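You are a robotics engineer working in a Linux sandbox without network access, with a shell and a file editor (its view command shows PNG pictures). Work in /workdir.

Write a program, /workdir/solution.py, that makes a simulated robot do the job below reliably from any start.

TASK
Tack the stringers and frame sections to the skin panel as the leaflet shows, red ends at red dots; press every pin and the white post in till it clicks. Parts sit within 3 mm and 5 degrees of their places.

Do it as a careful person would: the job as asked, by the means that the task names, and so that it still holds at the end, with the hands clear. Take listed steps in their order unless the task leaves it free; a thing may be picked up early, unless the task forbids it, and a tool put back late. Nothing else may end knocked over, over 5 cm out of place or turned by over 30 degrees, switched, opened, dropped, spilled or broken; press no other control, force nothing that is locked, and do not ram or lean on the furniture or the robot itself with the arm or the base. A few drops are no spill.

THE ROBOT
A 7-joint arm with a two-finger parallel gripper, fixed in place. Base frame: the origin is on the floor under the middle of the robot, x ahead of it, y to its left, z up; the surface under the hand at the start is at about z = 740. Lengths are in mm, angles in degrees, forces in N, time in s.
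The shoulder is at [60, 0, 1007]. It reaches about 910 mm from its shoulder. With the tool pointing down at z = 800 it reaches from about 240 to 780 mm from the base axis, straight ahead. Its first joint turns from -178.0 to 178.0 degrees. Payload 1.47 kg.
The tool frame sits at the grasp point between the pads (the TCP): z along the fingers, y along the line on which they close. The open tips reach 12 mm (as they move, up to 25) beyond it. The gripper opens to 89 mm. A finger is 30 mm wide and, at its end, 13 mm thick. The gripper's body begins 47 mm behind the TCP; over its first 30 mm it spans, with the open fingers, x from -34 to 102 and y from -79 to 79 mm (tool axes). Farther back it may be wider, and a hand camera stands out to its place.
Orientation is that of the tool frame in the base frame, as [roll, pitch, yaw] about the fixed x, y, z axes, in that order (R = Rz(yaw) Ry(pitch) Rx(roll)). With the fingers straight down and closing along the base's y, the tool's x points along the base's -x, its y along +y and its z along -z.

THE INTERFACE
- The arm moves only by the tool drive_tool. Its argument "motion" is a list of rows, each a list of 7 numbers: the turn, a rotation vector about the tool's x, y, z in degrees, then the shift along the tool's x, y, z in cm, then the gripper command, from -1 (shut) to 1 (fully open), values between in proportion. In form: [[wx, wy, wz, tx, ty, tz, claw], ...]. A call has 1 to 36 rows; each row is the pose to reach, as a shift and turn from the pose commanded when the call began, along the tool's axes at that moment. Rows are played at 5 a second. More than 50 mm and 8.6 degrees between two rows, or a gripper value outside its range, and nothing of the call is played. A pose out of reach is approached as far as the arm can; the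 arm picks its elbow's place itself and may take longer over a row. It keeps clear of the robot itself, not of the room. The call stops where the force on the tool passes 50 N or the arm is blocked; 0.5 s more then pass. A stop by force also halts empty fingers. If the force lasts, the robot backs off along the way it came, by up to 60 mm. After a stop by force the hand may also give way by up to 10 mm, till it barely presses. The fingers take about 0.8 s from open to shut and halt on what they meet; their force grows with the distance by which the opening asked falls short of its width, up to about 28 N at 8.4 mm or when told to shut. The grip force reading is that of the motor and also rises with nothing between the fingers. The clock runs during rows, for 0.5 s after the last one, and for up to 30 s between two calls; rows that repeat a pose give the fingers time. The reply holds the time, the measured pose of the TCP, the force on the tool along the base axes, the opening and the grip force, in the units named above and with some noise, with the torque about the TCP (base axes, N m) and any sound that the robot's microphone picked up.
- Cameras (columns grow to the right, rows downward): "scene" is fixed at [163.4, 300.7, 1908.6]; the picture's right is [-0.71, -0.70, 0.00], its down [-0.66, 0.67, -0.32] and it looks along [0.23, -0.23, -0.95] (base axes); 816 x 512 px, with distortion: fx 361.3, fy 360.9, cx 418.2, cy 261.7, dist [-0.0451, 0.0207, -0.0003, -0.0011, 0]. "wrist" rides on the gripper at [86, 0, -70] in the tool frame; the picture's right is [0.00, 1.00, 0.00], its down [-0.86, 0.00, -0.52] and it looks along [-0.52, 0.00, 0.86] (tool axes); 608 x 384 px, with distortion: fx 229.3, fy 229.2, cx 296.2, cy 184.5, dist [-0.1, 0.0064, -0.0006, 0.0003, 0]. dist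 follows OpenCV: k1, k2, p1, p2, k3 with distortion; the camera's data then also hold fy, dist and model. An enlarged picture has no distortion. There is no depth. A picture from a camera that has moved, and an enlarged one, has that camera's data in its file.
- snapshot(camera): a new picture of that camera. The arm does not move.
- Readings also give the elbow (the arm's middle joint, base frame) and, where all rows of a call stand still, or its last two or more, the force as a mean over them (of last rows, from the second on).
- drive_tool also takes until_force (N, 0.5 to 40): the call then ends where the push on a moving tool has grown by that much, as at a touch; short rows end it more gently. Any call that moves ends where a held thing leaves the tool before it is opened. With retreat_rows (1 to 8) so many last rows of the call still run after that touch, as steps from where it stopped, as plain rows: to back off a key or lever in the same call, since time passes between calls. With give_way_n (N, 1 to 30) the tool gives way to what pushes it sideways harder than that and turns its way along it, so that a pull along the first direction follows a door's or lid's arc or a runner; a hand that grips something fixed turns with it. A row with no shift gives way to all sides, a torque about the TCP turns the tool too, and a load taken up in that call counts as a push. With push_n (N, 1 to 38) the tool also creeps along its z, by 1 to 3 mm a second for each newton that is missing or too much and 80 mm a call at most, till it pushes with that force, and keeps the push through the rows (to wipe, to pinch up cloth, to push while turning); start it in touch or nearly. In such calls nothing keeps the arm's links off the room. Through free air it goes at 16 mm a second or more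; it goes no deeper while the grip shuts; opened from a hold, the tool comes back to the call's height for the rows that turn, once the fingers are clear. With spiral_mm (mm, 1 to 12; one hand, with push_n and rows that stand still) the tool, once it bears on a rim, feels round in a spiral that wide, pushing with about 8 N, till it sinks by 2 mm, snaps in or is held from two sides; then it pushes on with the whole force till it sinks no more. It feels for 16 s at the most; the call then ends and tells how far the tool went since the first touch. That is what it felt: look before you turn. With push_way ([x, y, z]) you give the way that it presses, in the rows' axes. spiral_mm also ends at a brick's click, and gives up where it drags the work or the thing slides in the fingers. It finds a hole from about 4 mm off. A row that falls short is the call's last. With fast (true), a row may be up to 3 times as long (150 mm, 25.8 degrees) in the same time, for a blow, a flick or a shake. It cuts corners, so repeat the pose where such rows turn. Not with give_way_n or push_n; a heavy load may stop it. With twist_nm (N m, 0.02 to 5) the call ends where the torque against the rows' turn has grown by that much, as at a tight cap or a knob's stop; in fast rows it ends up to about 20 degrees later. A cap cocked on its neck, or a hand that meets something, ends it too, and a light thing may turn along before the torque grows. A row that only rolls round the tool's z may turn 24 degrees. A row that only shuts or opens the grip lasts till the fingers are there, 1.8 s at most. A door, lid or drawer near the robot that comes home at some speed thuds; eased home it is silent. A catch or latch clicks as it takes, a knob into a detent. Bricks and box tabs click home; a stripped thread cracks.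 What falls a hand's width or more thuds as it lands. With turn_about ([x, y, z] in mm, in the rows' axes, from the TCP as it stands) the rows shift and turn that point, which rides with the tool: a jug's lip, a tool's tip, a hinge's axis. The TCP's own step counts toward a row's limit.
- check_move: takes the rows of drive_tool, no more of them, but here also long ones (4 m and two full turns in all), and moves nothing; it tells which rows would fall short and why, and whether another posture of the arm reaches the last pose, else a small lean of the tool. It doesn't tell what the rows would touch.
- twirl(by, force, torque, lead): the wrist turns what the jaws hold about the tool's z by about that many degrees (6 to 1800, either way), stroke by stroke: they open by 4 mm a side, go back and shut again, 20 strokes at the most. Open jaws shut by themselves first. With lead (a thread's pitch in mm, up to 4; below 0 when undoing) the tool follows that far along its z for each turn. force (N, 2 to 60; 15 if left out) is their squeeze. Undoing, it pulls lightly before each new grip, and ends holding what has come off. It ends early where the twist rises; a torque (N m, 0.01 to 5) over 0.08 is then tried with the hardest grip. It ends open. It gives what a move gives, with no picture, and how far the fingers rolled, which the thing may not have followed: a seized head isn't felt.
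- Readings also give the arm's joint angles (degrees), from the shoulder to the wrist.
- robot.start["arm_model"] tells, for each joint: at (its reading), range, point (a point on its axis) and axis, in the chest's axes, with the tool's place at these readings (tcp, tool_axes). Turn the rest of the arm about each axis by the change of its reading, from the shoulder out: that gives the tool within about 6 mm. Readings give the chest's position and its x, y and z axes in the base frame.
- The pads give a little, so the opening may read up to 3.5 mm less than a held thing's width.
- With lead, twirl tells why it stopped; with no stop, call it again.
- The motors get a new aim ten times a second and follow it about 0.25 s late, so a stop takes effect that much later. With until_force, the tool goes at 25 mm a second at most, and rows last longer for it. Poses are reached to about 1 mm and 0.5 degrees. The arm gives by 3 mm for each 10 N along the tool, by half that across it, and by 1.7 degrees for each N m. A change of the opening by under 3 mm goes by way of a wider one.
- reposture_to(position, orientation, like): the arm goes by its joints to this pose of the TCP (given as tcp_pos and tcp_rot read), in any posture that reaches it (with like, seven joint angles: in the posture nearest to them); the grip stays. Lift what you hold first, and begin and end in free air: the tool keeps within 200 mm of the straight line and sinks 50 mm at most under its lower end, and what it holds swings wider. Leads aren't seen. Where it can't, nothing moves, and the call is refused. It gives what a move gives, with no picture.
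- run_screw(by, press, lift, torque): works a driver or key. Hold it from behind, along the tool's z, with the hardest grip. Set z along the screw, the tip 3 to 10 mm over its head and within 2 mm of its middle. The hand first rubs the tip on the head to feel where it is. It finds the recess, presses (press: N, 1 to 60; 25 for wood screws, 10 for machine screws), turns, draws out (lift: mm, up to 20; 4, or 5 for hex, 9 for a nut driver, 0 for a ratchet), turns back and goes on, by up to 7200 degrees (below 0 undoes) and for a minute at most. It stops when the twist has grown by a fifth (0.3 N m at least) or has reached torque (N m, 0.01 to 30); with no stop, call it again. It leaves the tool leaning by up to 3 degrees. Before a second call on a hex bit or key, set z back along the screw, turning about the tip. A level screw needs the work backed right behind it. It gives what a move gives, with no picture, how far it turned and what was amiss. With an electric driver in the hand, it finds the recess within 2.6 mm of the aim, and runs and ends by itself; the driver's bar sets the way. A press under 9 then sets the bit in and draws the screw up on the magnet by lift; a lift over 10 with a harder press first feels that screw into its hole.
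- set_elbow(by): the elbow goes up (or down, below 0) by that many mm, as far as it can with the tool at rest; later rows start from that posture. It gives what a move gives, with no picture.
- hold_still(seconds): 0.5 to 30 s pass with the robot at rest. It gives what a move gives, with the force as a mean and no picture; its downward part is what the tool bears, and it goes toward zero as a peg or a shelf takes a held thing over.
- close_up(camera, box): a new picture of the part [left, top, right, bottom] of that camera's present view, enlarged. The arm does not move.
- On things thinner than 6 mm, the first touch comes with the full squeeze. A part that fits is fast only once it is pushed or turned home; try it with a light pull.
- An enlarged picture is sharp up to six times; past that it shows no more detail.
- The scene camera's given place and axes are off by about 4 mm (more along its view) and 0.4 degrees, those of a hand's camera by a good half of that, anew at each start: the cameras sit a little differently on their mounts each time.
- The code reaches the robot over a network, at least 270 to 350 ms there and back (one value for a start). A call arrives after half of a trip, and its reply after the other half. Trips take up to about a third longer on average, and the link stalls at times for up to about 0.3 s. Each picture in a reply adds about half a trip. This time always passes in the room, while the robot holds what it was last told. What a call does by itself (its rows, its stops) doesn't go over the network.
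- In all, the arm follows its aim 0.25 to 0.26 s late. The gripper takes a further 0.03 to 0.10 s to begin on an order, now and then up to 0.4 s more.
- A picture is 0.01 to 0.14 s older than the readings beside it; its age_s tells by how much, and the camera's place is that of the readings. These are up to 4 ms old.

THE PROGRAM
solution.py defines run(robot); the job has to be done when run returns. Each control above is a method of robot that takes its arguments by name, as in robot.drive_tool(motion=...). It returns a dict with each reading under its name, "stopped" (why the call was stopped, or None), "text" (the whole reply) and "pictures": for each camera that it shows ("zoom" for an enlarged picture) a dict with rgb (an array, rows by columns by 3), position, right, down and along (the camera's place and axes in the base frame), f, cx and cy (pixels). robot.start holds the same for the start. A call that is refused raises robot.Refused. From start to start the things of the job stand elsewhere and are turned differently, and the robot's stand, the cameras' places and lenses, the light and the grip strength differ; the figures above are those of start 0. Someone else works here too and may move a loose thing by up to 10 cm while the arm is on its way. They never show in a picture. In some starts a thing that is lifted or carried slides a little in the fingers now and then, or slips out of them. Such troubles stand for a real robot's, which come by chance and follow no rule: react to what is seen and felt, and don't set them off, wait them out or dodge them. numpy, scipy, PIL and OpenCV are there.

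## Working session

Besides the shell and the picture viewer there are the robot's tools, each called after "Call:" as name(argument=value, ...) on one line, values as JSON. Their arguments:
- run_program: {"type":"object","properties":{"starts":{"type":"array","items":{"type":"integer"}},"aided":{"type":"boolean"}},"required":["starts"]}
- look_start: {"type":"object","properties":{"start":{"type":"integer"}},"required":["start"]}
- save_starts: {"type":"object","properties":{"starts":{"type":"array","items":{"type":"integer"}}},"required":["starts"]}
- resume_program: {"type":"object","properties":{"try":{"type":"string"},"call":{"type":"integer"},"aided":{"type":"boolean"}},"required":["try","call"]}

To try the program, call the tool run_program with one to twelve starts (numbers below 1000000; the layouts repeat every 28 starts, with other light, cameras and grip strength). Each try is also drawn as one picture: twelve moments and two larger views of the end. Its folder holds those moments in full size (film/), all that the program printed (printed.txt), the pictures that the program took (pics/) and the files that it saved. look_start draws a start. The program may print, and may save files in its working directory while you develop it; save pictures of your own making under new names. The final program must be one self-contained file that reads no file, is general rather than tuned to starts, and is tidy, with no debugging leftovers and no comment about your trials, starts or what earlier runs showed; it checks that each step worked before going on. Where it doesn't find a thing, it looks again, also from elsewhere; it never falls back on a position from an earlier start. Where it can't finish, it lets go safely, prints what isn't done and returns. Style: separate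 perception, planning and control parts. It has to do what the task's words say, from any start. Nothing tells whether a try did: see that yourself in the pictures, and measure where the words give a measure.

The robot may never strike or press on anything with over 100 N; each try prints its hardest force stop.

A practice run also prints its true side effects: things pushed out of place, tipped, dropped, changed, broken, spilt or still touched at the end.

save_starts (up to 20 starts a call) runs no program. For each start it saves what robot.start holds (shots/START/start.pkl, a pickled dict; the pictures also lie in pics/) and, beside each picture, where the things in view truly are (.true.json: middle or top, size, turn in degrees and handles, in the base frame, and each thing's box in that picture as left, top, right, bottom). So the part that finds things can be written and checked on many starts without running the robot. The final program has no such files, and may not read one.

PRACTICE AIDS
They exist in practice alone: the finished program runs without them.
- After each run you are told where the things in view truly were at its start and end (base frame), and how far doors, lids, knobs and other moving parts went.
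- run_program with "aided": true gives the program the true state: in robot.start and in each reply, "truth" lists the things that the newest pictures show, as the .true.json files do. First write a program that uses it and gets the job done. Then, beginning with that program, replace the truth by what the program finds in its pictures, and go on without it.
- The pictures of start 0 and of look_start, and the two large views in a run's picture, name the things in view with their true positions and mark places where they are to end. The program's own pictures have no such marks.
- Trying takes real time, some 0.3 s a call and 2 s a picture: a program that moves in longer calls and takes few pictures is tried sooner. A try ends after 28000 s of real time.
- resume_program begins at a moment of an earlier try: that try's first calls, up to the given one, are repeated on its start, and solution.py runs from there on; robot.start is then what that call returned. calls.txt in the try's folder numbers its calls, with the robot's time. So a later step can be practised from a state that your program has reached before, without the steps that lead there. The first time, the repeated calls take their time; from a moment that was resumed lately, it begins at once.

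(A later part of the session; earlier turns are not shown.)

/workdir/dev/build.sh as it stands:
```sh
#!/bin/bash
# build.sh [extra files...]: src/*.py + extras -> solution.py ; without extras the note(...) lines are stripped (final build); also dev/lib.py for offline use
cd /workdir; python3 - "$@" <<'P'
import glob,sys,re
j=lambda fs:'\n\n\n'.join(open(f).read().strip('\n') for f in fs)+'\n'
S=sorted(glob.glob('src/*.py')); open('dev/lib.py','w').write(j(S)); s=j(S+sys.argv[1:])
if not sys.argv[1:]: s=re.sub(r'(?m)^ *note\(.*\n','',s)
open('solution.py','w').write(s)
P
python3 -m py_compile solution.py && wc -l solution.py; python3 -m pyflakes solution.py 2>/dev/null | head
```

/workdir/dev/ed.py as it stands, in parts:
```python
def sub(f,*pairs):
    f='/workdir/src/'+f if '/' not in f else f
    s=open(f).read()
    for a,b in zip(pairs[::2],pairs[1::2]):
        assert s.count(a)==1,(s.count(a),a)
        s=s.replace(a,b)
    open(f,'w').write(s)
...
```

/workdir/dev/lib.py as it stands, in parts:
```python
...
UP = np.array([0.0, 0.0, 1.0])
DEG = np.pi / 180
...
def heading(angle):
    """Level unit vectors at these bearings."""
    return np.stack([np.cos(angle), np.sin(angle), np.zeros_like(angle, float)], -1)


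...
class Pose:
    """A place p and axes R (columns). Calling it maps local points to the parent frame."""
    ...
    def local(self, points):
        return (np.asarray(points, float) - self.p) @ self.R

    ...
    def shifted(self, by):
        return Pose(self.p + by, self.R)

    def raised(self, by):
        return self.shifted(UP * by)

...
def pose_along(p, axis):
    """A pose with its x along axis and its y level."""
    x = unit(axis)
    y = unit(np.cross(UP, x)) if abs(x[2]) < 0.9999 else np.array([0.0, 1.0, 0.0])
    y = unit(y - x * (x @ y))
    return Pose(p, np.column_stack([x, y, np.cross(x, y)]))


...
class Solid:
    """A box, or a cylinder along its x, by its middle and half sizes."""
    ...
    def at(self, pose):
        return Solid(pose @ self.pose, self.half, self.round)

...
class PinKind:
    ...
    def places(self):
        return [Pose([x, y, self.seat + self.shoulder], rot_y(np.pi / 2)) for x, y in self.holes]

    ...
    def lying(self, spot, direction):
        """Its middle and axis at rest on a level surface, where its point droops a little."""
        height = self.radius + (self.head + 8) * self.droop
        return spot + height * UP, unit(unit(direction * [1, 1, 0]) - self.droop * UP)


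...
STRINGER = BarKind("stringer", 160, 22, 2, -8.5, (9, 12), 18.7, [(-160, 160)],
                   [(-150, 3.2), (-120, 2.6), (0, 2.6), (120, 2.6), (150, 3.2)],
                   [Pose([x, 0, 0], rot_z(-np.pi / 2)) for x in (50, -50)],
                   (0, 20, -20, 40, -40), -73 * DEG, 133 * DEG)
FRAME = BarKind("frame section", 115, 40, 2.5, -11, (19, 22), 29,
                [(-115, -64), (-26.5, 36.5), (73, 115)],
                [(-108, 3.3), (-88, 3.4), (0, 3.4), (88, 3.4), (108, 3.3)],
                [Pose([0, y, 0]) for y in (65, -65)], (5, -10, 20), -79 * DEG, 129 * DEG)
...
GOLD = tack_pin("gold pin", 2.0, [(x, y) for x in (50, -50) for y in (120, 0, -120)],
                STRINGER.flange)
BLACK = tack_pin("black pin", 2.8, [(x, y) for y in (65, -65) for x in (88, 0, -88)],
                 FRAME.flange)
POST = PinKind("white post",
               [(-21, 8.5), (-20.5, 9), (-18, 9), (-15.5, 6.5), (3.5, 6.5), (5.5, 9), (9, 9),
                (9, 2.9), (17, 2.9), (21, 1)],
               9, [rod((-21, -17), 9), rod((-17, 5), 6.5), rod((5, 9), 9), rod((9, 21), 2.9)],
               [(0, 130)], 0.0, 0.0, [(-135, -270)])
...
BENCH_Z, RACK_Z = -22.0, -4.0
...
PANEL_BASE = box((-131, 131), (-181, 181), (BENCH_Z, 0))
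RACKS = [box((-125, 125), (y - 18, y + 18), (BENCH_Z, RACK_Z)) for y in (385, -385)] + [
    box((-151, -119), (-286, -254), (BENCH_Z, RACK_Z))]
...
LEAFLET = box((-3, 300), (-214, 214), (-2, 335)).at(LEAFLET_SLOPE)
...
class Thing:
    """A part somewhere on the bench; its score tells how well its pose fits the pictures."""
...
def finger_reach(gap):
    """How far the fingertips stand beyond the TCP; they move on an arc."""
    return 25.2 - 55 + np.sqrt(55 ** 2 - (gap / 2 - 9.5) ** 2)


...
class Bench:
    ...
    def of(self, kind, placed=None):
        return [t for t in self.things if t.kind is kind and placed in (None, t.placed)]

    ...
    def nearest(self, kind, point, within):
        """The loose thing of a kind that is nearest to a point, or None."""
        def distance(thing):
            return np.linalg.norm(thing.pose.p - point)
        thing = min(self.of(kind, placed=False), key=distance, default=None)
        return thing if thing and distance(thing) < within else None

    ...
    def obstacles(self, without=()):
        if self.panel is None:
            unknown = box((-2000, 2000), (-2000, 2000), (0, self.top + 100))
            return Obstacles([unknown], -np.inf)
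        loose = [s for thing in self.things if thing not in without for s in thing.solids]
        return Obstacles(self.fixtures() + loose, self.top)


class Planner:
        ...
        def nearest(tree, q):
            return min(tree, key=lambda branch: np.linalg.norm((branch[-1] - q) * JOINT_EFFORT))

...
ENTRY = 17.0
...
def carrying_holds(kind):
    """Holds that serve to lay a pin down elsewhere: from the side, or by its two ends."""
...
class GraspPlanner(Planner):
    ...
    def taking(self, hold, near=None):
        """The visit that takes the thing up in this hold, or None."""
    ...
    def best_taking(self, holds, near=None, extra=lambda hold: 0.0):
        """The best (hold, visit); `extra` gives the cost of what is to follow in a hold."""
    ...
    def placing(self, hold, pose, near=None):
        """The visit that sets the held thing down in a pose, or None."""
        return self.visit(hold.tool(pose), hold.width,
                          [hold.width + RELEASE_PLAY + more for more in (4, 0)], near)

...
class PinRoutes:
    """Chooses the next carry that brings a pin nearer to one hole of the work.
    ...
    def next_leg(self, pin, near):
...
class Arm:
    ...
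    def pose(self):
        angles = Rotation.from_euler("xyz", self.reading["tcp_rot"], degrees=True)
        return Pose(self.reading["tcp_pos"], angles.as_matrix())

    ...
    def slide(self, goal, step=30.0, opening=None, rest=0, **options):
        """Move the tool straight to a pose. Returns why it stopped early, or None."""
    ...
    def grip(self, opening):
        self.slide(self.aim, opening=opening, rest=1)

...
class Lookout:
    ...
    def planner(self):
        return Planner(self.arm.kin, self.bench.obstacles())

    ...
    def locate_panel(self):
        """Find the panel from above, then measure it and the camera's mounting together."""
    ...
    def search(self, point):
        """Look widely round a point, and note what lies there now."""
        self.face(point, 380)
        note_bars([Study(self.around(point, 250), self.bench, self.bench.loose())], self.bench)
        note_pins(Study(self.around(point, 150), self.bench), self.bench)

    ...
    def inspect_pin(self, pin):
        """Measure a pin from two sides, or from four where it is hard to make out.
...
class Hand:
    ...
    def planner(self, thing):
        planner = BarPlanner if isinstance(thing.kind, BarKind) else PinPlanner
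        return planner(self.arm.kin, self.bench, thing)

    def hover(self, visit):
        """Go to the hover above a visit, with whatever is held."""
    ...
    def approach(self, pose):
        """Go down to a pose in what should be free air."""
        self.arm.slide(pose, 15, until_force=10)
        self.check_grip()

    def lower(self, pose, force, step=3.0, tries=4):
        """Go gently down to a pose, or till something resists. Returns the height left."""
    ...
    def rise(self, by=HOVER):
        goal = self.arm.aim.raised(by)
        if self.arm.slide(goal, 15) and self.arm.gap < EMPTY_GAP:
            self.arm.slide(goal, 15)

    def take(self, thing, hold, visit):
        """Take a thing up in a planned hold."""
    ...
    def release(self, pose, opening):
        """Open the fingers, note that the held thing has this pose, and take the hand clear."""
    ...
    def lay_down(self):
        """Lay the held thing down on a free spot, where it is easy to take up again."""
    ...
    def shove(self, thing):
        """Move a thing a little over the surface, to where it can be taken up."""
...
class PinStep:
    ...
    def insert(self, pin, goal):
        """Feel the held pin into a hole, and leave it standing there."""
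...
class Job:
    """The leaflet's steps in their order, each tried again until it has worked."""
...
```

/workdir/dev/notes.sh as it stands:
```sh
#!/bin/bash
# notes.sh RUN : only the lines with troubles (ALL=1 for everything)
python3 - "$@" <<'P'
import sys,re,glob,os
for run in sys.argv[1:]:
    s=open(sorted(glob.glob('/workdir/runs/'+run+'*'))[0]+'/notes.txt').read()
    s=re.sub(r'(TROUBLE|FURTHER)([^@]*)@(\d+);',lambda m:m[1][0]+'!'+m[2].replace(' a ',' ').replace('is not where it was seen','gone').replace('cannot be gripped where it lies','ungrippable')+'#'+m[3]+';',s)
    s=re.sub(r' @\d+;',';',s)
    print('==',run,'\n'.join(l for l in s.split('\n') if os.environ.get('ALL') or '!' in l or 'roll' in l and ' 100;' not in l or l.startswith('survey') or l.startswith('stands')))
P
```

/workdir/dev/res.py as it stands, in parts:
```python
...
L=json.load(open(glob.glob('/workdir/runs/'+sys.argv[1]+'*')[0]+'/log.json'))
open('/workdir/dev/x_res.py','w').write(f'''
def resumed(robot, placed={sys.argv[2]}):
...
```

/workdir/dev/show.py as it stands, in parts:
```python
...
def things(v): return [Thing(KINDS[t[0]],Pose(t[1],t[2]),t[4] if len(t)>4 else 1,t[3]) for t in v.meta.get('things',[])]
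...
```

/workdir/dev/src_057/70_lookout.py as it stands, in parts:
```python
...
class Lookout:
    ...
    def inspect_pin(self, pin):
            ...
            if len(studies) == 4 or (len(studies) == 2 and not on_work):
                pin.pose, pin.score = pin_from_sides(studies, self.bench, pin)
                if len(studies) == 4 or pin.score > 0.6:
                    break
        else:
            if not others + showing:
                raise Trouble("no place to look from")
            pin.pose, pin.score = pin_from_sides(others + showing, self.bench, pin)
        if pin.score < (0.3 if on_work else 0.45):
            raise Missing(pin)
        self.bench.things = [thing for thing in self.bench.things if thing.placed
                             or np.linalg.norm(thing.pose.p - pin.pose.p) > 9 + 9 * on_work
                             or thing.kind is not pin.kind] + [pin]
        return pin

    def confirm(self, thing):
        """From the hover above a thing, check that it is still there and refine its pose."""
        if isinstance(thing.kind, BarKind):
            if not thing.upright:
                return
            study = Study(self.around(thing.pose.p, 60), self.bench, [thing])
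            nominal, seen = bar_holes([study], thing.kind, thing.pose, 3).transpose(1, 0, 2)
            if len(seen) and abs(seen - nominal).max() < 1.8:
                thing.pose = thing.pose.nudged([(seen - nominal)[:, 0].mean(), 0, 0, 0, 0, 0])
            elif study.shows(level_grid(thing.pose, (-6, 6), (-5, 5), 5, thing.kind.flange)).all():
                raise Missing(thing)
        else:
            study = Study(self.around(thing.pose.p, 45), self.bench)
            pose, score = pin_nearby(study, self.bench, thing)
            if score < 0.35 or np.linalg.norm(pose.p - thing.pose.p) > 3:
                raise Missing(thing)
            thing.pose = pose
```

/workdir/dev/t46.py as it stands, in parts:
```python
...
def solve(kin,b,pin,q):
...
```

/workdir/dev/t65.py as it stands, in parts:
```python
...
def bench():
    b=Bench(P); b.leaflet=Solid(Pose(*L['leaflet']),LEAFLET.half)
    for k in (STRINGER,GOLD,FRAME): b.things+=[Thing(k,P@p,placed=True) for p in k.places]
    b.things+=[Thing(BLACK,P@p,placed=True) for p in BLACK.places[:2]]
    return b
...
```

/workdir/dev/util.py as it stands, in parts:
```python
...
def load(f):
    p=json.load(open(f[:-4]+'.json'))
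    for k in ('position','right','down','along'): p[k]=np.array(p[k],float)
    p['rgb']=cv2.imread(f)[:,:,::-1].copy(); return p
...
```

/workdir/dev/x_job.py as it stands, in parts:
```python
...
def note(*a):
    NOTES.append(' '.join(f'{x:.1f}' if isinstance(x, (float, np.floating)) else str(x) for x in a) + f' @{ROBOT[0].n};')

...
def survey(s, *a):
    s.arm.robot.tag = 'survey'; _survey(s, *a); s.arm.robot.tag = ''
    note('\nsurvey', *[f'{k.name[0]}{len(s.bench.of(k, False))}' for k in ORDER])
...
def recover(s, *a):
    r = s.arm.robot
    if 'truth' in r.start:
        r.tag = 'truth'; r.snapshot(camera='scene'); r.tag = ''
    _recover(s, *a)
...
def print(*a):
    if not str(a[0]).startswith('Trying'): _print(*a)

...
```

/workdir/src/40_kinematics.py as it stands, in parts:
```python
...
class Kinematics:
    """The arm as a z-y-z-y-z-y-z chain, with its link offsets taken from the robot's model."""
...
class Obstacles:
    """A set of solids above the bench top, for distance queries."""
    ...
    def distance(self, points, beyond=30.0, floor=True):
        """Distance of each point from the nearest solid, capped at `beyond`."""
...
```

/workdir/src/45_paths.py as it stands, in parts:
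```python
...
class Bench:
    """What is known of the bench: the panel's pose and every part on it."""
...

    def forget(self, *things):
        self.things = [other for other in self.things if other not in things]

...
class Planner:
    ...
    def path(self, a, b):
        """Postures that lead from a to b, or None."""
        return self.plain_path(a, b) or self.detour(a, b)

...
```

```bash
cd /workdir && cat > /tmp/e91.py <<'E'
import sys; sys.path.insert(0,'/workdir/dev')
from ed import *
sub('45_paths.py',
'''    def forget(self, *things):''',
'''    def against_dark(self, pin):
        """Whether a black pin lies so close to the dark fixtures that it blends into them."""
        fixtures = Obstacles([solid.at(self.panel) for solid in RACKS + [PANEL_BASE]], -np.inf)
        return pin.kind is BLACK and fixtures.distance(pin.pose.p[None])[0] < 14

    def forget(self, *things):''')
sub('70_lookout.py',
'''        if pin.score < (0.3 if on_work else 0.45):''',
'''        if pin.score < (0.3 if on_work or self.bench.against_dark(pin) else 0.45):''',
'''            if score < 0.35 or np.linalg.norm(pose.p - thing.pose.p) > 3:''',
'''            if score < min(0.35, 0.6 * thing.score) or np.linalg.norm(pose.p - thing.pose.p) > 3:''')
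E
python3 /tmp/e91.py && grep -n "class Obstacles" -A32 src/45_paths.py src/40_kinematics.py | cut -d- -f3- ; dev/build.sh; cat > dev/t68.py <<'E'
import sys,time,pickle; sys.path.insert(0,'dev')
from t46 import *
import json
# pins hard against the panel's base
for s in map(int,sys.argv[1:]):
    L=json.load(open(f'runs/061_start{s}/log.json')); P=Pose(*L['panel']); st=pickle.load(open(f'/workdir/shots/{s}/start.pkl','rb')) if os.path.exists(f'/workdir/shots/{s}/start.pkl') else pickle.load(open('/workdir/shots/20/start.pkl','rb'))
    print('\n',s,end=': ')
    for x,y,a in ((57,187.3,0),(-60,-187.3,180),(137.3,20,90),(137.3,-120,-90),(-137.3,-50,90),(-137.3,100,-90),(90,195,10),(142,60,105)):
        b=Bench(P); b.leaflet=Solid(Pose(*L['leaflet']),LEAFLET.half)
        for k in (STRINGER,GOLD,FRAME): b.things+=[Thing(k,P@p,placed=True) for p in k.places]
        b.things+=[Thing(BLACK,P@p,placed=True) for p in BLACK.places[:5]]
        pin=Thing(BLACK,pose_along(*BLACK.lying(P([x,y,BENCH_Z]),P.R@heading(np.array(a*DEG))))); b.things.append(pin)
        print(b.against_dark(pin)*1,solve(Kinematics(st),b,pin,np.radians(st['joint angles'])),end=' | ',flush=True)
E
sed -i '1s/.*/import sys,time,pickle,os; sys.path.insert(0,"dev")/' dev/t68.py; time python3 dev/t68.py 22 20
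```

```text
src/40_kinematics.py:148:class Obstacles:
    """A set of solids above the bench top, for distance queries."""

    def __init__(self, solids, floor):
        self.floor = floor
        self.middle = np.array([s.pose.p for s in solids])
        self.axes = np.array([s.pose.R for s in solids])
        self.half = np.array([s.half for s in solids])
        self.round = np.array([s.round for s in solids])

    def _distances(self, points, which):
        d = abs((points[None] - self.middle[which, None]) @ self.axes[which])
        rods = self.round[which]
        d[rods, :, 1] = np.hypot(d[rods, :, 1], d[rods, :, 2])
        d[rods, :, 2] = -1e3
        d -= self.half[which, None]
        return np.linalg.norm(np.maximum(d, 0), axis=2) + np.minimum(d.max(2), 0)

    def distance(self, points, beyond=30.0, floor=True):
        """Distance of each point from the nearest solid, capped at `beyond`."""
        flat = points.reshape(-1, 3)
        middle = (flat.min(0) + flat.max(0)) / 2
        size = np.linalg.norm(flat - middle, axis=1).max()
        every = np.arange(len(self.half))
        near = every[self._distances(middle[None], every)[:, 0] < size + beyond]
        d = np.minimum(flat[:, 2] - self.floor if floor else np.full(len(flat), beyond), beyond)
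        if len(near):
            d = np.minimum(d, self._distances(flat, near).min(0))
        return d.reshape(points.shape[:-1])


3134 solution.py

 22: 1 2.0 | 1 2.0 | 1 2.0 | 1 2.0 | 1 2.0 | 1 2.0 | 0 2.0 | 1 P(12,0)0.9 | 
 20: 1 2.0 | 1 2.0 | 1 2.0 | 1 2.0 | 1 2.0 | 1 2.0 | 0 2.0 | 1 P(12,0)0.9 | 
real	0m7.762s
user	0m7.743s
sys	0m0.180s
```

```bash
cd /workdir && sed -n 130,352p src/50_grasps.py
```

```text
    def room(self, pose, gaps):
        """Clearance of the hand on its way to a pose and back, with the fingers at these gaps."""
        fingers = pose(np.vstack([finger_points(gap) for gap in gaps]))
        if fingers[:, 2].min() < self.obstacles.floor + FLOOR_ROOM / 2:
            return -1.0
        shifts = [height * UP for height in (0, 8, ENTRY, 32, HOVER)]
        if abs(pose.R[2, 1]) > 0.05:
            way = entry(pose).p - pose.p
            shifts += [way / 2, way, way + 15 * UP]
        hand, room = pose(HAND_POINTS), np.inf
        for shift in shifts:
            room = min(room, self.obstacles.distance(fingers + shift, 8, floor=False).min(),
                       self.obstacles.distance(hand + shift, 12).min() - 4)
            if room < LEAST_ROOM:
                break
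        return room

    def thing_free(self, pose, way, slack=0.4):
        """Whether the thing can go some way from a pose, and get no deeper into anything."""
        steps = np.linspace(0, 1, int(np.linalg.norm(way) / 2) + 2)[:, None, None]
        room = self.obstacles.distance(pose(self.thing.kind.hull) + steps * way, 2, floor=False).min(1)
        return room.min() > min(room[0], 0) - slack

    def visit(self, pose, width, openings, near=None):
        """The visit to a pose with the first opening that leaves the most room, or None."""
        room, opening = -np.inf, None
        for option in openings:
            found = self.room(pose, (width, option))
            if found > room + 0.5:
                room, opening = found, option
            if room > 3.5 or found < -6:
                break
        if room < LEAST_ROOM:
            return None
        q, cost = self.posture(hover_over(pose), near, [entry(pose), pose], 0.1)
        if q is None:
            return None
        return Visit(pose, q, opening, cost + 0.25 * max(0.0, 5 - room)
                     + 0.05 * (openings[0] - opening))

    def tried_before(self, pose):
        """The cost of a tool pose in which the fingers have failed already."""
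        return sum(4 * (np.linalg.norm(shift) < 8 and np.linalg.norm(twist) < 15 * DEG)
                   for shift, twist in map(pose.offset, self.bench.failed_grips))

    def taking(self, hold, near=None):
        """The visit that takes the thing up in this hold, or None."""
        pose = hold.tool(self.thing.pose)
        if pose.R[2, 2] > -0.3 or abs(pose.R[2, 1]) > np.sin(STEEPEST_ROLL):
            return None
        visit = self.visit(pose, hold.width, [hold.width + more for more in self.PLAY], near)
        if visit is not None:
            visit.cost += self.tried_before(pose) + 2 * pose.R[2, 1] ** 2
        return visit

    def ways_round(self, hold):
        return [hold]

    def best_taking(self, holds, near=None, extra=lambda hold: 0.0):
        """The best (hold, visit); `extra` gives the cost of what is to follow in a hold."""
        best, least = (None, None), np.inf
        for hold in sorted(holds, key=lambda hold: hold.cost):
            if hold.cost + 0.8 > least:
                break
            for way in self.ways_round(hold):
                visit = self.taking(way, near)
                if visit is not None and hold.cost + visit.cost < least:
                    cost = hold.cost + visit.cost + extra(hold)
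                    if cost < least:
                        best, least = (way, visit), cost
        return best

    def placing(self, hold, pose, near=None):
        """The visit that sets the held thing down in a pose, or None."""
        return self.visit(hold.tool(pose), hold.width,
                          [hold.width + RELEASE_PLAY + more for more in (4, 0)], near)

    def bench_spots(self, step):
        return level_grid(self.bench.panel, (-120, 200), (-600, 600), step, BENCH_Z).reshape(-1, 3)

    @staticmethod
    def awkwardness(spots, near):
        """The cost of spots that are far from a point, or at an unhandy distance from the arm."""
        return (np.linalg.norm(spots - near, axis=1) / 400
                + abs(np.linalg.norm(spots[:, :2], axis=1) - 540) / 100)


class PinPlanner(GraspPlanner):
    """Plans the way of a pin or the post into a hole."""

    def ways_round(self, hold):
        """The hold from each side of the pin's axis that could be free, upright ones first."""
        if self.bench.lies_flat(self.thing):
            return [hold]
        return [rolled(hold, angle * DEG) for angle in sorted(np.arange(-180, 180, 15), key=abs)]

    def nipping(self, near):
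        """The best (hold, visit) by whatever part of the pin sticks out of a tight spot."""
        holds, options = nipping_holds(self.thing.kind), []
        gap = holds[0].width + min(self.PLAY)
        tip = finger_reach(gap)
        finger = shell((-FINGER_HALF_WIDTH, FINGER_HALF_WIDTH), (gap / 2, gap / 2 + 13), (tip - 30, tip), 8)
        fingers = np.array([hold.part.local(np.vstack([finger, finger * [1, -1, 1]])) for hold in holds])
        axes = np.array([hold.part.R.T for hold in holds])
        for angle in np.arange(0, 360, 15) * DEG:
            pose = self.thing.pose @ Pose(R=rot_x(-angle))
            _, level, down = (pose.R @ axes)[:, 2].T
            for i in np.nonzero((down < -0.5) & (abs(level) < np.sin(STEEPEST_ROLL)))[0]:
                room = self.obstacles.distance(pose(fingers[i]), 4).min()
                if room > LEAST_ROOM:
                    options.append((holds[i].cost + down[i] - room / 2, rolled(holds[i], angle)))
        for _, hold in sorted(options, key=lambda option: option[0])[:400]:
            visit = self.taking(hold, near)
            if visit is not None and visit.cost < 4:
                return hold, visit
        return None, None

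    def setting(self, hold, place, near=None):
        """The best visit that puts the held pin into a hole, most of the way."""
        visits = []
        for angle in np.arange(0, 360, 10) * DEG:
            for shortfall in (3.5, 6.0):
                pose = rolled(hold, angle).tool(place.raised(shortfall))
                visit = self.visit(pose, hold.width, [hold.width + RELEASE_PLAY], near)
                if visit is not None:
                    visit.shortfall, visit.cost = shortfall, visit.cost + 0.15 * shortfall
                    visits.append(visit)
                    break
        return min(visits, key=lambda visit: visit.cost, default=None)

    def pressing(self, place, near=None):
        """The visit that brings the shut fingertips down on the head of a pin that is home."""
        head = place([self.thing.kind.head, 0, 0]) + finger_reach(0) * UP
        ahead = bearing(self.bench.panel.axis)
        visits = [self.visit(Pose(head, attitude(ahead + quarter * np.pi / 2)), 0, [0], near)
                  for quarter in range(4)]
        return min(filter(None, visits), key=lambda visit: visit.cost, default=None)

    def free_rack_places(self, near):
        """The empty holes of the racks for this kind of pin, the handiest first."""
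        places = [self.bench.panel @ place for place in self.thing.kind.rack_places]
        spots = np.array([place.p for place in places])
        free = self.obstacles.distance(spots + 10 * UP) > 15
        return [places[i] for i in np.argsort(self.awkwardness(spots, near)) if free[i]]

    def laying(self, hold, near):
        """(pin pose, visit) that lays the held pin down where it can be taken to be set."""
        kind = self.thing.kind
        usual, spots = setting_holds(kind)[0], self.bench_spots(20)
        room = self.obstacles.distance(spots + 6 * UP, 75, floor=False)
        order = np.argsort(self.awkwardness(spots, self.kin.tool(near).p) - room / 25)
        hand = hold.part.local([15, 0, -100])
        level = rolled(hold, np.arctan2(-hand[1], hand[2]))
        for pitch, spot, swing in itertools.product(
                np.radians((0, 25, -25, 50, -50)), spots[order[room[order] > 38]][:60:3],
                np.radians((0, 30, -30, 60, -60, 90, -90))):
            pose = pose_along(*kind.lying(spot, heading(bearing(spot) + swing)))
            later = self.visit(usual.tool(pose), usual.width, [usual.width + 20])
            if later is None or later.cost > 2.5:
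                continue
            leaning = pose @ Pose(R=rot_y(pitch))
            sunk = max(0.0, self.bench.top - Thing(kind, leaning).corners[:, 2].min()) * bool(pitch)
            for drop, angle in itertools.product((0.3, 2, 5), (0, 15, -15, 30, -30)):
                visit = self.placing(rolled(level, angle * DEG), leaning.raised(sunk + drop), near)
                if visit is not None and visit.cost < 4:
                    return pose, visit
        return None, None


@dataclass
class Leg:
    """One carry of a pin: into a hole (`goal`), or else to a handier spot on the bench."""
    hold: Hold
    taking: Visit
    goal: Pose
    carries: int


class PinRoutes:
    """Chooses the next carry that brings a pin nearer to one hole of the work.

    A lying pin can only be taken aslant. Where the hole leaves no room for that, the pin is
    first stood in a rack, and taken from there with the hand straight above it.
    """

    def __init__(self, kinematics, bench, kind, place):
        self.kin, self.bench, self.place = kinematics, bench, place
        self.aslant, self.straight = setting_holds(kind), straight_hold(kind)
        self.carrying = carrying_holds(kind)
        self.costs = {}

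    def setting_cost(self, planner, goal, hold):
        """The cost of setting a pin in a hold, kept for as long as nothing moves near the goal."""
        near = [tuple(thing.pose.p.round()) for thing in self.bench.loose()
                if thing is not planner.thing and np.linalg.norm(thing.pose.p - goal.p) < 100]
        key = (hold, *goal.p, *near)
        if key not in self.costs:
            visit = planner.setting(hold, goal)
            self.costs[key] = visit.cost if visit else np.inf
        return self.costs[key]

    def next_leg(self, pin, near):
        planner = PinPlanner(self.kin, self.bench, pin)
        if not planner.thing_free(pin.pose, 45 * UP):
            return None

        def leg(holds, goal, carries):
            setting_cost = functools.partial(self.setting_cost, planner, goal)
            if all(setting_cost(hold) == np.inf for hold in holds):
                return None
            hold, visit = planner.best_taking(holds, near, setting_cost)
            return Leg(hold, visit, goal, carries) if hold and visit.cost < 4 else None

        found = leg(self.aslant + [self.straight], self.place, 1)
        if found is None and self.setting_cost(planner, self.place, self.aslant[0]) == np.inf:
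            racks = planner.free_rack_places(self.place.p)[:3]
            found = next(filter(None, (leg(self.aslant, goal, 2) for goal in racks)), None)
        if found is None:
            hold, visit = planner.best_taking(self.carrying, near)
            if (hold is None or visit.cost > 4) and not self.bench.lies_flat(pin):
                hold, visit = planner.nipping(near)
            found = hold and Leg(hold, visit, None, 3)
        return found
```

```bash
cd /workdir && cat > dev/x_wall.py <<'E'
def work(s):
    b, h, arm, look = s.bench, s.hand, s.arm, s.lookout
    look.locate_panel(); look.survey(); P = b.panel
    rng = np.random.default_rng(int(abs(P.p[1]) * 1e5))
    for kind, out in ((BLACK, (0, 1)), (BLACK, (1, 0)), (BLACK, (-1, 0)), (GOLD, (0, -1)), (POST, (0, 1))):
        try:
            out = np.array([*out, 0.0]); along = np.cross(UP, out)
            wall = out * [131, 181, 0] + along * rng.uniform(-80, 80) + BENCH_Z * UP
            if b.obstacles().distance(P(wall + 45 * out + 8 * UP)[None], 60, floor=False)[0] < 40: note('\ncrowded'); continue
            holds = [x for x in carrying_holds(kind) if x.cost < 0.1]
            pins = [t for t in b.of(kind, False) if h.planner(t).best_taking(holds, arm.joints)[0]]
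            pin = look.inspect_pin(min(pins, key=lambda t: np.linalg.norm(t.pose.p - P(wall))))
            hold, visit = h.planner(pin).best_taking(holds, arm.joints); h.take(pin, hold, visit)
            for sign in rng.permutation([1, -1]):
                pose = pose_along(*kind.lying(P(wall + 34 * out), P.R @ (sign * along)))
                visit = h.planner(pin).placing(hold, pose.raised(0.3), arm.joints)
                if visit: break
            h.hover(visit); h.approach(visit.pose.raised(ENTRY)); h.lower(visit.pose, 3); h.release(pose, visit.opening)
            arm.grip(0); behind = Pose(pose([kind.balance, 0, 0]) * [1, 1, 0] + P.R @ out * 26 + (b.top + 3 + finger_reach(0)) * UP, visit.pose.R)
            arm.slide(behind.raised(50), 15); arm.slide(behind, 10, until_force=5)
            arm.slide(behind.shifted(-P.R @ out * (60 - 13 - 2 * kind.radius + 1)), 3, until_force=3); arm.slide(arm.aim.shifted(P.R @ out * 4), 3); h.rise()
            b.forget(pin); note('\nWALL', kind.name[:5], *wall[:2])
            look.search(P(wall) + rng.uniform(-80, 80, 3) * [1, 1, 0])
            routes = PinRoutes(arm.kin, b, kind, P @ kind.places[0])
            for _ in range(6):
                pin = b.nearest(kind, P(wall), 70)
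                if pin is None: note('survey needed'); look.survey(); pin = b.nearest(kind, P(wall), 70)
                if pin is None: note('LOST'); break
                try:
                    pin = look.inspect_pin(pin)
                    T = [t for t in arm.robot.snapshot(camera='wrist').get('truth') or [] if kind.name[:4] in t['name']]
                    err = min([np.linalg.norm(np.array(t['centre']) + [0, 0, b.top - 740] - pin.pose.p) for t in T], default=-1.0)
                    leg = routes.next_leg(pin, arm.joints)
                    note('\n ', *P.local(pin.pose.p).round().astype(int), 'score', int(100 * pin.score), 'err', err, *([leg.hold.cost, leg.taking.cost] if leg else 'X'))
                    if leg is None: h.shove(pin); continue
                    h.take(pin, leg.hold, leg.taking); h.lay_down(); note('OK'); break
                except Trouble as t:
                    note('TROUBLE', str(t)); s.recover(t, P(wall))
        except Trouble as t:
            note('\nSETUP', str(t)); s.recover(t, P(wall))
Job.work = work
E
dev/build.sh dev/x_log.py dev/x_job.py dev/x_wall.py
```

```text
3283 solution.py
```

Call:
run_program(starts=[22,15,112,182], aided=true)

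```text
start 22: the program ran to its end; ended at 223 s after 142 calls; force stops 0; side effects: none; picture: runs/062_start22/film.png
truly, at the start (base frame, mm): stringer middle [557.0, 273.0, 751.0], turned 0.0 degrees; frame section middle [582.0, -203.0, 760.0], turned -90.0 degrees; stringer middle [557.0, 338.0, 751.0], turned 0.0 degrees; frame section middle [582.0, -275.0, 760.0], turned -90.0 degrees; gold tack pin middle [361.0, 355.0, 746.0], turned -78.0 degrees; gold tack pin middle [367.0, 399.0, 746.0], turned 28.0 degrees; gold tack pin middle [636.0, 487.0, 746.0], turned -123.0 degrees; gold tack pin middle [487.0, 519.0, 746.0], turned 176.0 degrees; gold tack pin middle [385.0, 445.0, 746.0], turned 19.0 degrees; gold tack pin middle [419.0, 494.0, 746.0], turned -70.0 degrees; black tack pin middle [622.0, -457.0, 746.0], turned -104.0 degrees; black tack pin middle [382.0, -168.0, 746.0], turned -139.0 degrees; black tack pin middle [413.0, -376.0, 746.0], turned -8.0 degrees; black tack pin middle [750.0, -230.0, 746.0], turned -35.0 degrees; black tack pin middle [379.0, -294.0, 746.0], turned -129.0 degrees; black tack pin middle [459.0, -452.0, 746.0], turned 155.0 degrees
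truly, at the end (base frame, mm): stringer middle [557.0, 273.0, 751.0], turned 0.0 degrees; frame section middle [582.0, -203.0, 760.0], turned -90.0 degrees; stringer middle [557.0, 338.0, 751.0], turned 0.0 degrees; frame section middle [582.0, -275.0, 760.0], turned -90.0 degrees; gold tack pin middle [361.0, 355.0, 746.0], turned -78.0 degrees; gold tack pin middle [367.0, 399.0, 746.0], turned 28.0 degrees; gold tack pin middle [636.0, 487.0, 746.0], turned -123.0 degrees; gold tack pin middle [487.0, 519.0, 746.0], turned 176.0 degrees; gold tack pin middle [385.0, 445.0, 746.0], turned 19.0 degrees; gold tack pin middle [419.0, 494.0, 746.0], turned -70.0 degrees; black tack pin middle [622.0, -457.0, 746.0], turned -104.0 degrees; black tack pin middle [730.0, 73.0, 746.0], turned -173.0 degrees; black tack pin middle [413.0, -376.0, 746.0], turned -8.0 degrees; black tack pin middle [750.0, -230.0, 746.0], turned -35.0 degrees; black tack pin middle [379.0, -294.0, 746.0], turned -129.0 degrees; black tack pin middle [459.0, -452.0, 746.0], turned 155.0 degrees
Not done: 2 x stringer, 6 x gold pin, 2 x frame section, 6 x black pin, 1 x white post
troubles 0
wall 223 cpu 12 refused 0

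start 15: the program ran to its end; ended at 302 s after 187 calls; force stops 0; side effects: none; picture: runs/062_start15/film.png
truly, at the start (base frame, mm): stringer middle [451.0, 308.0, 751.0], turned 0.0 degrees; frame section middle [477.0, -171.0, 760.0], turned -93.0 degrees; stringer middle [451.0, 373.0, 751.0], turned 0.0 degrees; frame section middle [476.0, -239.0, 760.0], turned -90.0 degrees; gold tack pin middle [298.0, 561.0, 746.0], turned 86.0 degrees; gold tack pin middle [580.0, 537.0, 746.0], turned 24.0 degrees; gold tack pin middle [420.0, 454.0, 768.0], turned -90.0 degrees; gold tack pin middle [387.0, 550.0, 746.0], turned -117.0 degrees; gold tack pin middle [300.0, 426.0, 746.0], turned -121.0 degrees; gold tack pin middle [640.0, 489.0, 746.0], turned 24.0 degrees; black tack pin middle [292.0, -30.0, 756.0], turned 23.0 degrees; black tack pin middle [280.0, -87.0, 746.0], turned 167.0 degrees; black tack pin middle [304.0, -264.0, 746.0], turned -53.0 degrees; black tack pin middle [317.0, -153.0, 746.0], turned -85.0 degrees; black tack pin middle [708.0, -222.0, 746.0], turned 5.0 degrees; black tack pin middle [616.0, -357.0, 746.0], turned -144.0 degrees
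truly, at the end (base frame, mm): stringer middle [451.0, 308.0, 751.0], turned 0.0 degrees; frame section middle [477.0, -171.0, 760.0], turned -93.0 degrees; stringer middle [451.0, 373.0, 751.0], turned 0.0 degrees; frame section middle [476.0, -239.0, 760.0], turned -90.0 degrees; gold tack pin middle [298.0, 561.0, 746.0], turned 86.0 degrees; gold tack pin middle [580.0, 537.0, 746.0], turned 24.0 degrees; gold tack pin middle [300.0, 426.0, 746.0], turned -121.0 degrees; gold tack pin middle [640.0, 489.0, 746.0], turned 24.0 degrees; black tack pin middle [292.0, -30.0, 756.0], turned 23.0 degrees; black tack pin middle [327.0, -481.0, 746.0], turned -118.0 degrees; black tack pin middle [304.0, -264.0, 746.0], turned -53.0 degrees; black tack pin middle [317.0, -153.0, 746.0], turned -85.0 degrees; black tack pin middle [360.0, -412.0, 746.0], turned -107.0 degrees; black tack pin middle [616.0, -357.0, 746.0], turned -144.0 degrees; white cable post middle [274.0, -176.0, 749.0], turned -99.0 degrees
Not done: 2 x stringer, 6 x gold pin, 2 x frame section, 6 x black pin, 1 x white post
troubles 0
wall 291 cpu 14 refused 1

start 112: the program ran to its end; ended at 310 s after 186 calls; force stops 0; side effects: none; picture: runs/062_start112/film.png
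truly, at the start (base frame, mm): stringer middle [451.0, 167.0, 751.0], turned 0.0 degrees; frame section middle [476.0, -309.0, 760.0], turned -90.0 degrees; stringer middle [449.0, 230.0, 751.0], turned 1.0 degrees; frame section middle [476.0, -381.0, 760.0], turned -90.0 degrees; gold tack pin middle [277.0, 263.0, 746.0], turned 118.0 degrees; gold tack pin middle [353.0, 345.0, 746.0], turned 118.0 degrees; gold tack pin middle [303.0, 376.0, 746.0], turned 17.0 degrees; gold tack pin middle [393.0, 411.0, 746.0], turned 22.0 degrees; gold tack pin middle [574.0, 378.0, 746.0], turned -160.0 degrees; gold tack pin middle [262.0, 351.0, 746.0], turned -132.0 degrees; black tack pin middle [375.0, -495.0, 746.0], turned 63.0 degrees; black tack pin middle [281.0, -264.0, 746.0], turned -137.0 degrees; black tack pin middle [692.0, -465.0, 746.0], turned 128.0 degrees; black tack pin middle [666.0, -324.0, 746.0], turned 35.0 degrees; black tack pin middle [666.0, -530.0, 746.0], turned 47.0 degrees; black tack pin middle [408.0, -593.0, 746.0], turned 164.0 degrees
truly, at the end (base frame, mm): stringer middle [451.0, 167.0, 751.0], turned 0.0 degrees; frame section middle [476.0, -309.0, 760.0], turned -90.0 degrees; stringer middle [449.0, 230.0, 751.0], turned 1.0 degrees; frame section middle [476.0, -381.0, 760.0], turned -90.0 degrees; gold tack pin middle [277.0, 263.0, 746.0], turned 118.0 degrees; gold tack pin middle [353.0, 345.0, 746.0], turned 118.0 degrees; gold tack pin middle [303.0, 376.0, 746.0], turned 17.0 degrees; gold tack pin middle [393.0, 411.0, 746.0], turned 22.0 degrees; gold tack pin middle [574.0, 378.0, 746.0], turned -160.0 degrees; gold tack pin middle [262.0, 351.0, 746.0], turned -132.0 degrees; black tack pin middle [375.0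, -495.0, 746.0], turned 63.0 degrees; black tack pin middle [328.0, 487.0, 746.0], turned 166.0 degrees; black tack pin middle [692.0, -465.0, 746.0], turned 128.0 degrees; black tack pin middle [480.0, 407.0, 746.0], turned -29.0 degrees; black tack pin middle [666.0, -530.0, 746.0], turned 47.0 degrees; black tack pin middle [408.0, -593.0, 746.0], turned 164.0 degrees
Not done: 2 x stringer, 6 x gold pin, 2 x frame section, 6 x black pin, 1 x white post
troubles 0
wall 295 cpu 12 refused 2

start 182: the program ran to its end; ended at 147 s after 94 calls; force stops 0; side effects: none; picture: runs/062_start182/film.png
truly, at the start (base frame, mm): stringer middle [451.0, 308.0, 751.0], turned 0.0 degrees; frame section middle [476.0, -167.0, 760.0], turned -90.0 degrees; stringer middle [451.0, 373.0, 751.0], turned 0.0 degrees; frame section middle [476.0, -239.0, 760.0], turned -90.0 degrees; gold tack pin middle [272.0, 521.0, 746.0], turned -125.0 degrees; gold tack pin middle [600.0, 508.0, 746.0], turned 125.0 degrees; gold tack pin middle [263.0, 401.0, 746.0], turned -110.0 degrees; gold tack pin middle [292.0, 449.0, 746.0], turned -52.0 degrees; gold tack pin middle [278.0, 244.0, 746.0], turned 146.0 degrees; gold tack pin middle [342.0, 558.0, 746.0], turned -175.0 degrees; black tack pin middle [264.0, -132.0, 746.0], turned -145.0 degrees; black tack pin middle [294.0, -71.0, 746.0], turned -158.0 degrees; black tack pin middle [393.0, -402.0, 746.0], turned 3.0 degrees; black tack pin middle [297.0, -415.0, 746.0], turned -109.0 degrees; black tack pin middle [522.0, -439.0, 746.0], turned -28.0 degrees; black tack pin middle [619.0, -383.0, 746.0], turned -57.0 degrees
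truly, at the end (base frame, mm): stringer middle [451.0, 308.0, 751.0], turned 0.0 degrees; frame section middle [476.0, -167.0, 760.0], turned -90.0 degrees; stringer middle [451.0, 373.0, 751.0], turned 0.0 degrees; frame section middle [476.0, -239.0, 760.0], turned -90.0 degrees; gold tack pin middle [272.0, 521.0, 746.0], turned -125.0 degrees; gold tack pin middle [600.0, 508.0, 746.0], turned 125.0 degrees; gold tack pin middle [263.0, 401.0, 746.0], turned -110.0 degrees; gold tack pin middle [292.0, 449.0, 746.0], turned -52.0 degrees; gold tack pin middle [278.0, 244.0, 746.0], turned 146.0 degrees; gold tack pin middle [342.0, 558.0, 746.0], turned -175.0 degrees; black tack pin middle [288.0, -151.0, 746.0], turned 141.0 degrees; black tack pin middle [294.0, -71.0, 746.0], turned -158.0 degrees; black tack pin middle [393.0, -402.0, 746.0], turned 3.0 degrees; black tack pin middle [297.0, -415.0, 746.0], turned -109.0 degrees; black tack pin middle [522.0, -439.0, 746.0], turned -28.0 degrees; black tack pin middle [619.0, -383.0, 746.0], turned -57.0 degrees
Not done: 2 x stringer, 6 x gold pin, 2 x frame section, 6 x black pin, 1 x white post
troubles 0
wall 161 cpu 19 refused 3
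```

```bash
cd /workdir && for s in 22 15 112 182; do ALL=1 dev/notes.sh 062_start$s | cut -c1-250; done
```

```text
== 062_start22 
survey s2 g6 f2 b6 w1; 
crowded; grip 14.3; 
WALL black 131.0 61.9; 
  138 63 -16 score 55 err 0.5 X; shove False 62 12.0 -0.0; 50.6 1.1; 50.6 -0.3 0.1 -0.1; 
  152 62 -16 score 60 err 0.3 1.8 0.5; grip 50.2; OK; 
crowded; 
crowded; 
crowded;

== 062_start15 
survey s2 g6 f2 b7 w1; 
crowded; grip 14.4; 
WALL black 131.0 -23.8; 
  139 -22 -16 score 56 err 0.6 2.0 0.9; grip 50.0; OK; grip 14.5; 
WALL black -131.0 46.6; 
  -141 47 -16 score 65 err 0.7 2.0 5.6; grip 50.0; OK; 
crowded; 
crowded;

== 062_start112 
survey s2 g7 f2 b6 w1; 
crowded; grip 14.6; 
WALL black 131.0 -38.4; 
  139 -38 -16 score 62 err 0.7 2.0 0.8; grip 50.4; OK; grip 14.3; 
WALL black -131.0 60.4; 
  -140 62 -16 score 67 err 0.2 2.0 10.5; grip 49.7; OK; 
crowded; 
crowded;

== 062_start182 
survey s2 g5 f2 b6 w2; 
crowded; 
SETUP no free way to the next place; 
SETUP a black pin is not where it was seen; 
crowded; 
crowded;
```

```bash
cd /workdir && python3 - <<'E'
import json,numpy as np,glob
np.set_printoptions(precision=0,suppress=True,linewidth=200)
for r in ['062_start182','062_start112','062_start15','061_start18','061_start19','061_start20','061_start26']:
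    L=json.load(open(f'runs/{r}/log.json'))
    for f in L['refused']: print(r,f['n'],np.array(f['q']),np.array(f['kw']['like']),np.array(f['kw']['position']),f['why'][:100])
E
cat runs/062_start182/notes.txt; sed -n 88,240p src/45_paths.py
```

```text
062_start182 59 [-70. -27.  22. 164.  36.  52.  49.] [-90. -59.  65. 167.  58.  68. -21.] [ 260. -126.  822.] it found no way there; nothing moved
062_start182 61 [-77. -42.  40. 166.  44.  58.  16.] [-90. -59.  65. 167.  58.  68. -21.] [ 260. -126.  822.] it found no way there; nothing moved
062_start182 63 [-84. -51.  54. 166.  52.  64.  -3.] [-90. -59.  65. 167.  58.  68. -21.] [ 260. -126.  822.] it found no way there; nothing moved
062_start112 173 [  91.  -29.  -78.  151.  138.  -45. -134.] [  59.   29.  -50.  121.  136.   24. -105.] [653. 107. 864.] it found no way there; nothing moved
062_start112 175 [  90.   -0.  -78.  136.  135.  -10. -118.] [  59.   29.  -50.  121.  136.   24. -105.] [653. 107. 864.] it found no way there; nothing moved
062_start15 139 [ 80. -40. -78. 146. 116. -22. 108.] [ 93. -39. -87. 153.  66.  20. 117.] [439. 177. 867.] it found no way there; nothing moved
061_start18 487 [   2.   -3.   -3.  139. -105.   13.   10.] [ -43.  -14.   -4.  132.  -99.  -16. -128.] [ 504. -268. 1095.] it found no way there; nothing moved
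061_start18 489 [-18.  -9.  -6. 136. -99.  -1. -61.] [ -43.  -14.   -4.  132.  -99.  -16. -128.] [ 504. -268. 1095.] it found no way there; nothing moved
061_start18 1255 [ 75.   6.  11. 161. 134. -47. -14.] [ 90.   5. -25. 146.  58. -11.  22.] [363. 387. 871.] it found no way there; nothing moved
061_start18 1258 [ 82.   5. -17. 144.  65. -11.  16.] [ 72.   9. -40. 141. -84.  16. 117.] [468. 244. 826.] it found no way there; nothing moved
061_start18 1259 [ 82.   5. -17. 144.  65. -11.  16.] [ 77.   7. -29. 143. -10.   2.  66.] [395. 388. 858.] it found no way there; nothing moved
061_start19 155 [ 32. -15.  -1. 156. -61.  30. -22.] [ -28.  -23.   17.  161. -132.  -14.  -34.] [368.  17. 852.] it found no way there; nothing moved
061_start19 157 [  3. -19.   7. 159. -96.   8. -29.] [ -28.  -23.   17.  161. -132.  -14.  -34.] [368.  17. 852.] it found no way there; nothing moved
061_start20 421 [   4.   -5.   -5.  140. -103.   15.   13.] [ -38.  -18.   -8.  136.  -95.  -11. -123.] [ 492. -268. 1104.] it found no way there; nothing moved
061_start20 423 [-16. -12.  -7. 138. -99.   2. -55.] [ -38.  -18.   -8.  136.  -95.  -11. -123.] [ 492. -268. 1104.] it found no way there; nothing moved
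061_start20 426 [ -39.  -18.   -7.  132. -107.  -12. -111.] [ -40.   -9.   -9.  159. -124.  -37. -126.] [338. -47. 862.] it found no way there; nothing moved
061_start26 342 [ 33. -11.  -5. 156.   5.  13. 101.] [ 24. -29. -12. 167. 122.  -8.  57.] [371.  -6. 861.] it found no way there; nothing moved
061_start26 344 [ 28. -20.  -8. 162.  64.   3.  78.] [ 24. -29. -12. 167. 122.  -8.  57.] [371.  -6. 861.] it found no way there; nothing moved

survey s2 g5 f2 b6 w2 @50; 
crowded @50; 
SETUP no free way to the next place @64; 
SETUP a black pin is not where it was seen @86; 
crowded @93; 
crowded @93;
            return Obstacles([unknown], -np.inf)
        loose = [s for thing in self.things if thing not in without for s in thing.solids]
        return Obstacles(self.fixtures() + loose, self.top)


class Planner:
    """Finds postures and joint paths that keep the arm clear of given obstacles."""

    def __init__(self, kinematics, obstacles, load=None):
        self.kin = kinematics
        self.obstacles = obstacles
        coarse = shell((-15, 15), (-58, 58), (-45, 25), 15)
        self.outline = np.vstack([HAND_POINTS, coarse] + ([] if load is None else [load]))

    def arm_room(self, q):
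        """For each posture, the room that the arm has to spare; below 0 it is not clear."""
        middles, radii = self.kin.spheres(q)
        room = (self.obstacles.distance(middles, beyond=100) - radii).min(1) - 8
        return np.minimum(room, self.kin.own_room(q))

    def hand_room(self, pose):
        return self.obstacles.distance(pose(self.outline)).min()

    def posture(self, pose, near=None, then=(), pull=0.35):
        """The best (posture, cost) at a pose from which straight moves reach `then`."""
        q = self.kin.postures(pose)
        if not len(q):
            return None, np.inf
        cost = self.kin.strain(q)
        if near is not None:
            cost = cost + pull * np.linalg.norm((q - near) * JOINT_EFFORT, axis=1)
        best = np.argsort(cost)[::2][:40]
        q, cost = q[best], cost[best]
        cost[(self.arm_room(q) < 0) | self.kin.doubtful(q)] = np.inf
        last = q
        for later in then:
            options = self.kin.postures(later)
            if not len(options) or cost.min() == np.inf:
                return None, np.inf
            change = abs(last[:, None] - options[None]).max(2)
            last = options[(change + 0.1 * self.kin.strain(options)).argmin(1)]
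            cost = cost + 0.5 * self.kin.strain(last)
            cost[(change.min(1) > 32 * DEG) | (self.arm_room(last) < 0)] = np.inf
        return (q[cost.argmin()], cost.min()) if cost.min() < np.inf else (None, np.inf)

    def hop_clear(self, a, b):
        """Whether a straight move of the joints keeps near the tool's line and is clear.

        From a tight spot it is enough that it gets no tighter.
        """
        steps = int(abs((b - a) * JOINT_EFFORT).max() / (4 * DEG)) + 3
        t = np.linspace(0, 1, steps)[:, None]
        q = a + (b - a) * t
        *_, p, R = self.kin.links(q)
        if (np.linalg.norm(p - p[0] - (p[-1] - p[0]) * t, axis=1).max() > 130
                or p[:, 2].min() < min(p[0, 2], p[-1, 2]) - 30
                or p[:, 2].max() > max(p[0, 2], p[-1, 2]) + 60):
            return False
        room = self.arm_room(q)
        if room[1:-1].min() < min(0, room[0] - 1):
            return False
        room = [self.hand_room(Pose(*place)) for place in zip(p, R)]
        return min(room[1:-1]) >= min(14, room[0] - 1, room[-1] - 1)

    def path(self, a, b):
        """Postures that lead from a to b, or None."""
        return self.plain_path(a, b) or self.detour(a, b)

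    def plain_path(self, a, b, depth=3):
        """A path that keeps near the straight one, or None."""
        if self.hop_clear(a, b):
            return [b]
        if depth == 0:
            return None
        middle = (a + b) / 2
        start, end, halfway = self.kin.tool(a), self.kin.tool(b), self.kin.tool(middle)
        on_line = (start.p + end.p) / 2
        upright = turn_between(halfway.R[:, 2], -UP) @ halfway.R
        attempts = 0
        for lift, R, blend in itertools.product((0, 45, 100, 180), (halfway.R, upright), (0, 1)):
            place = on_line + blend * (halfway.p - on_line) * [1, 1, 0] + lift * UP
            if self.hand_room(Pose(place, R)) < 25:
                continue
            via, _ = self.posture(Pose(place, R), middle, pull=3)
            if via is None or abs(via - middle).max() > 60 * DEG:
                continue
            first = self.plain_path(a, via, depth - 1)
            second = first and self.plain_path(via, b, depth - 1)
            if second:
                return first + second
            attempts += 1
            if attempts > depth:
                break
        return None

    def detour(self, a, b):
        """A path found by growing a tree of short hops from each end, or None."""
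        def nearest(tree, q):
            return min(tree, key=lambda branch: np.linalg.norm((branch[-1] - q) * JOINT_EFFORT))

        rng, trees = np.random.default_rng(0), ([[a]], [[b]])
        for attempt in range(600):
            own, other = trees[attempt % 2], trees[1 - attempt % 2]
            target = a + (b - a) * rng.random()
            target += (EASY_POSTURE - target) * rng.random() * [0, 1, 1, 1, 1, 1, 0]
            target += rng.normal(size=7) * 15 * DEG / JOINT_EFFORT
            branch = nearest(own, target)
            step = target - branch[-1]
            q = branch[-1] + step * min(1, 30 * DEG / np.linalg.norm(step * JOINT_EFFORT))
            if (self.kin.within_range(q) and self.arm_room(q[None])[0] > 0
                    and self.hand_room(self.kin.tool(q)) > 25 and self.hop_clear(branch[-1], q)):
                own.append(branch + [q])
                if self.hop_clear(nearest(other, q)[-1], q):
                    way = own[-1] + nearest(other, q)[::-1]
                    return self.shortened(way if own is trees[0] else way[::-1])
        return None

    def shortened(self, way):
        """The postures of a way after its first, without those that can be skipped."""
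        path, here = [], 0
        while here < len(way) - 1:
            here = next(i for i in range(len(way) - 1, here, -1)
                        if i == here + 1 or self.hop_clear(way[here], way[i]))
            path.append(way[here])
        return path

    def viewpoints(self, mount, target, distance, near, toward=UP, facings=None, slack=35 * DEG):
        """(pose, posture) pairs, best first, that see a target from about a given direction.

        The target appears somewhat above the picture's middle, clear of the fingers.
        """
        outward = (target - self.kin.shoulder) * [1, 1, 0]
        easier = unit(outward) * (1 if np.linalg.norm(outward) < 380 else -1)
        sight = mount.R @ unit([0, -0.3, 1])
        level = np.arctan2(-sight[0], sight[2])
        found = []
        for give in np.arange(0, slack + 0.01, 12 * DEG):
            back = unit(toward + easier * np.tan(give))
            if self.obstacles.distance(target + back * np.arange(100, distance, 15)[:, None]).min() < 8:
                continue
            for facing in np.arange(12) * 30 * DEG if facings is None else facings:
                R = turn_between(UP, back) @ attitude(facing, level)
                pose = Pose(target + back * distance - R @ mount.p, R)
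                q, cost = self.posture(pose, near)
                if q is not None and self.hand_room(pose) > 16:
                    found.append((cost + 2.5 * give, pose, q))
            if len(found) >= 3 and min(f[0] for f in found) < 2.5 * give + 1.2:
                break
        return [f[1:] for f in sorted(found, key=lambda f: f[0])]
```

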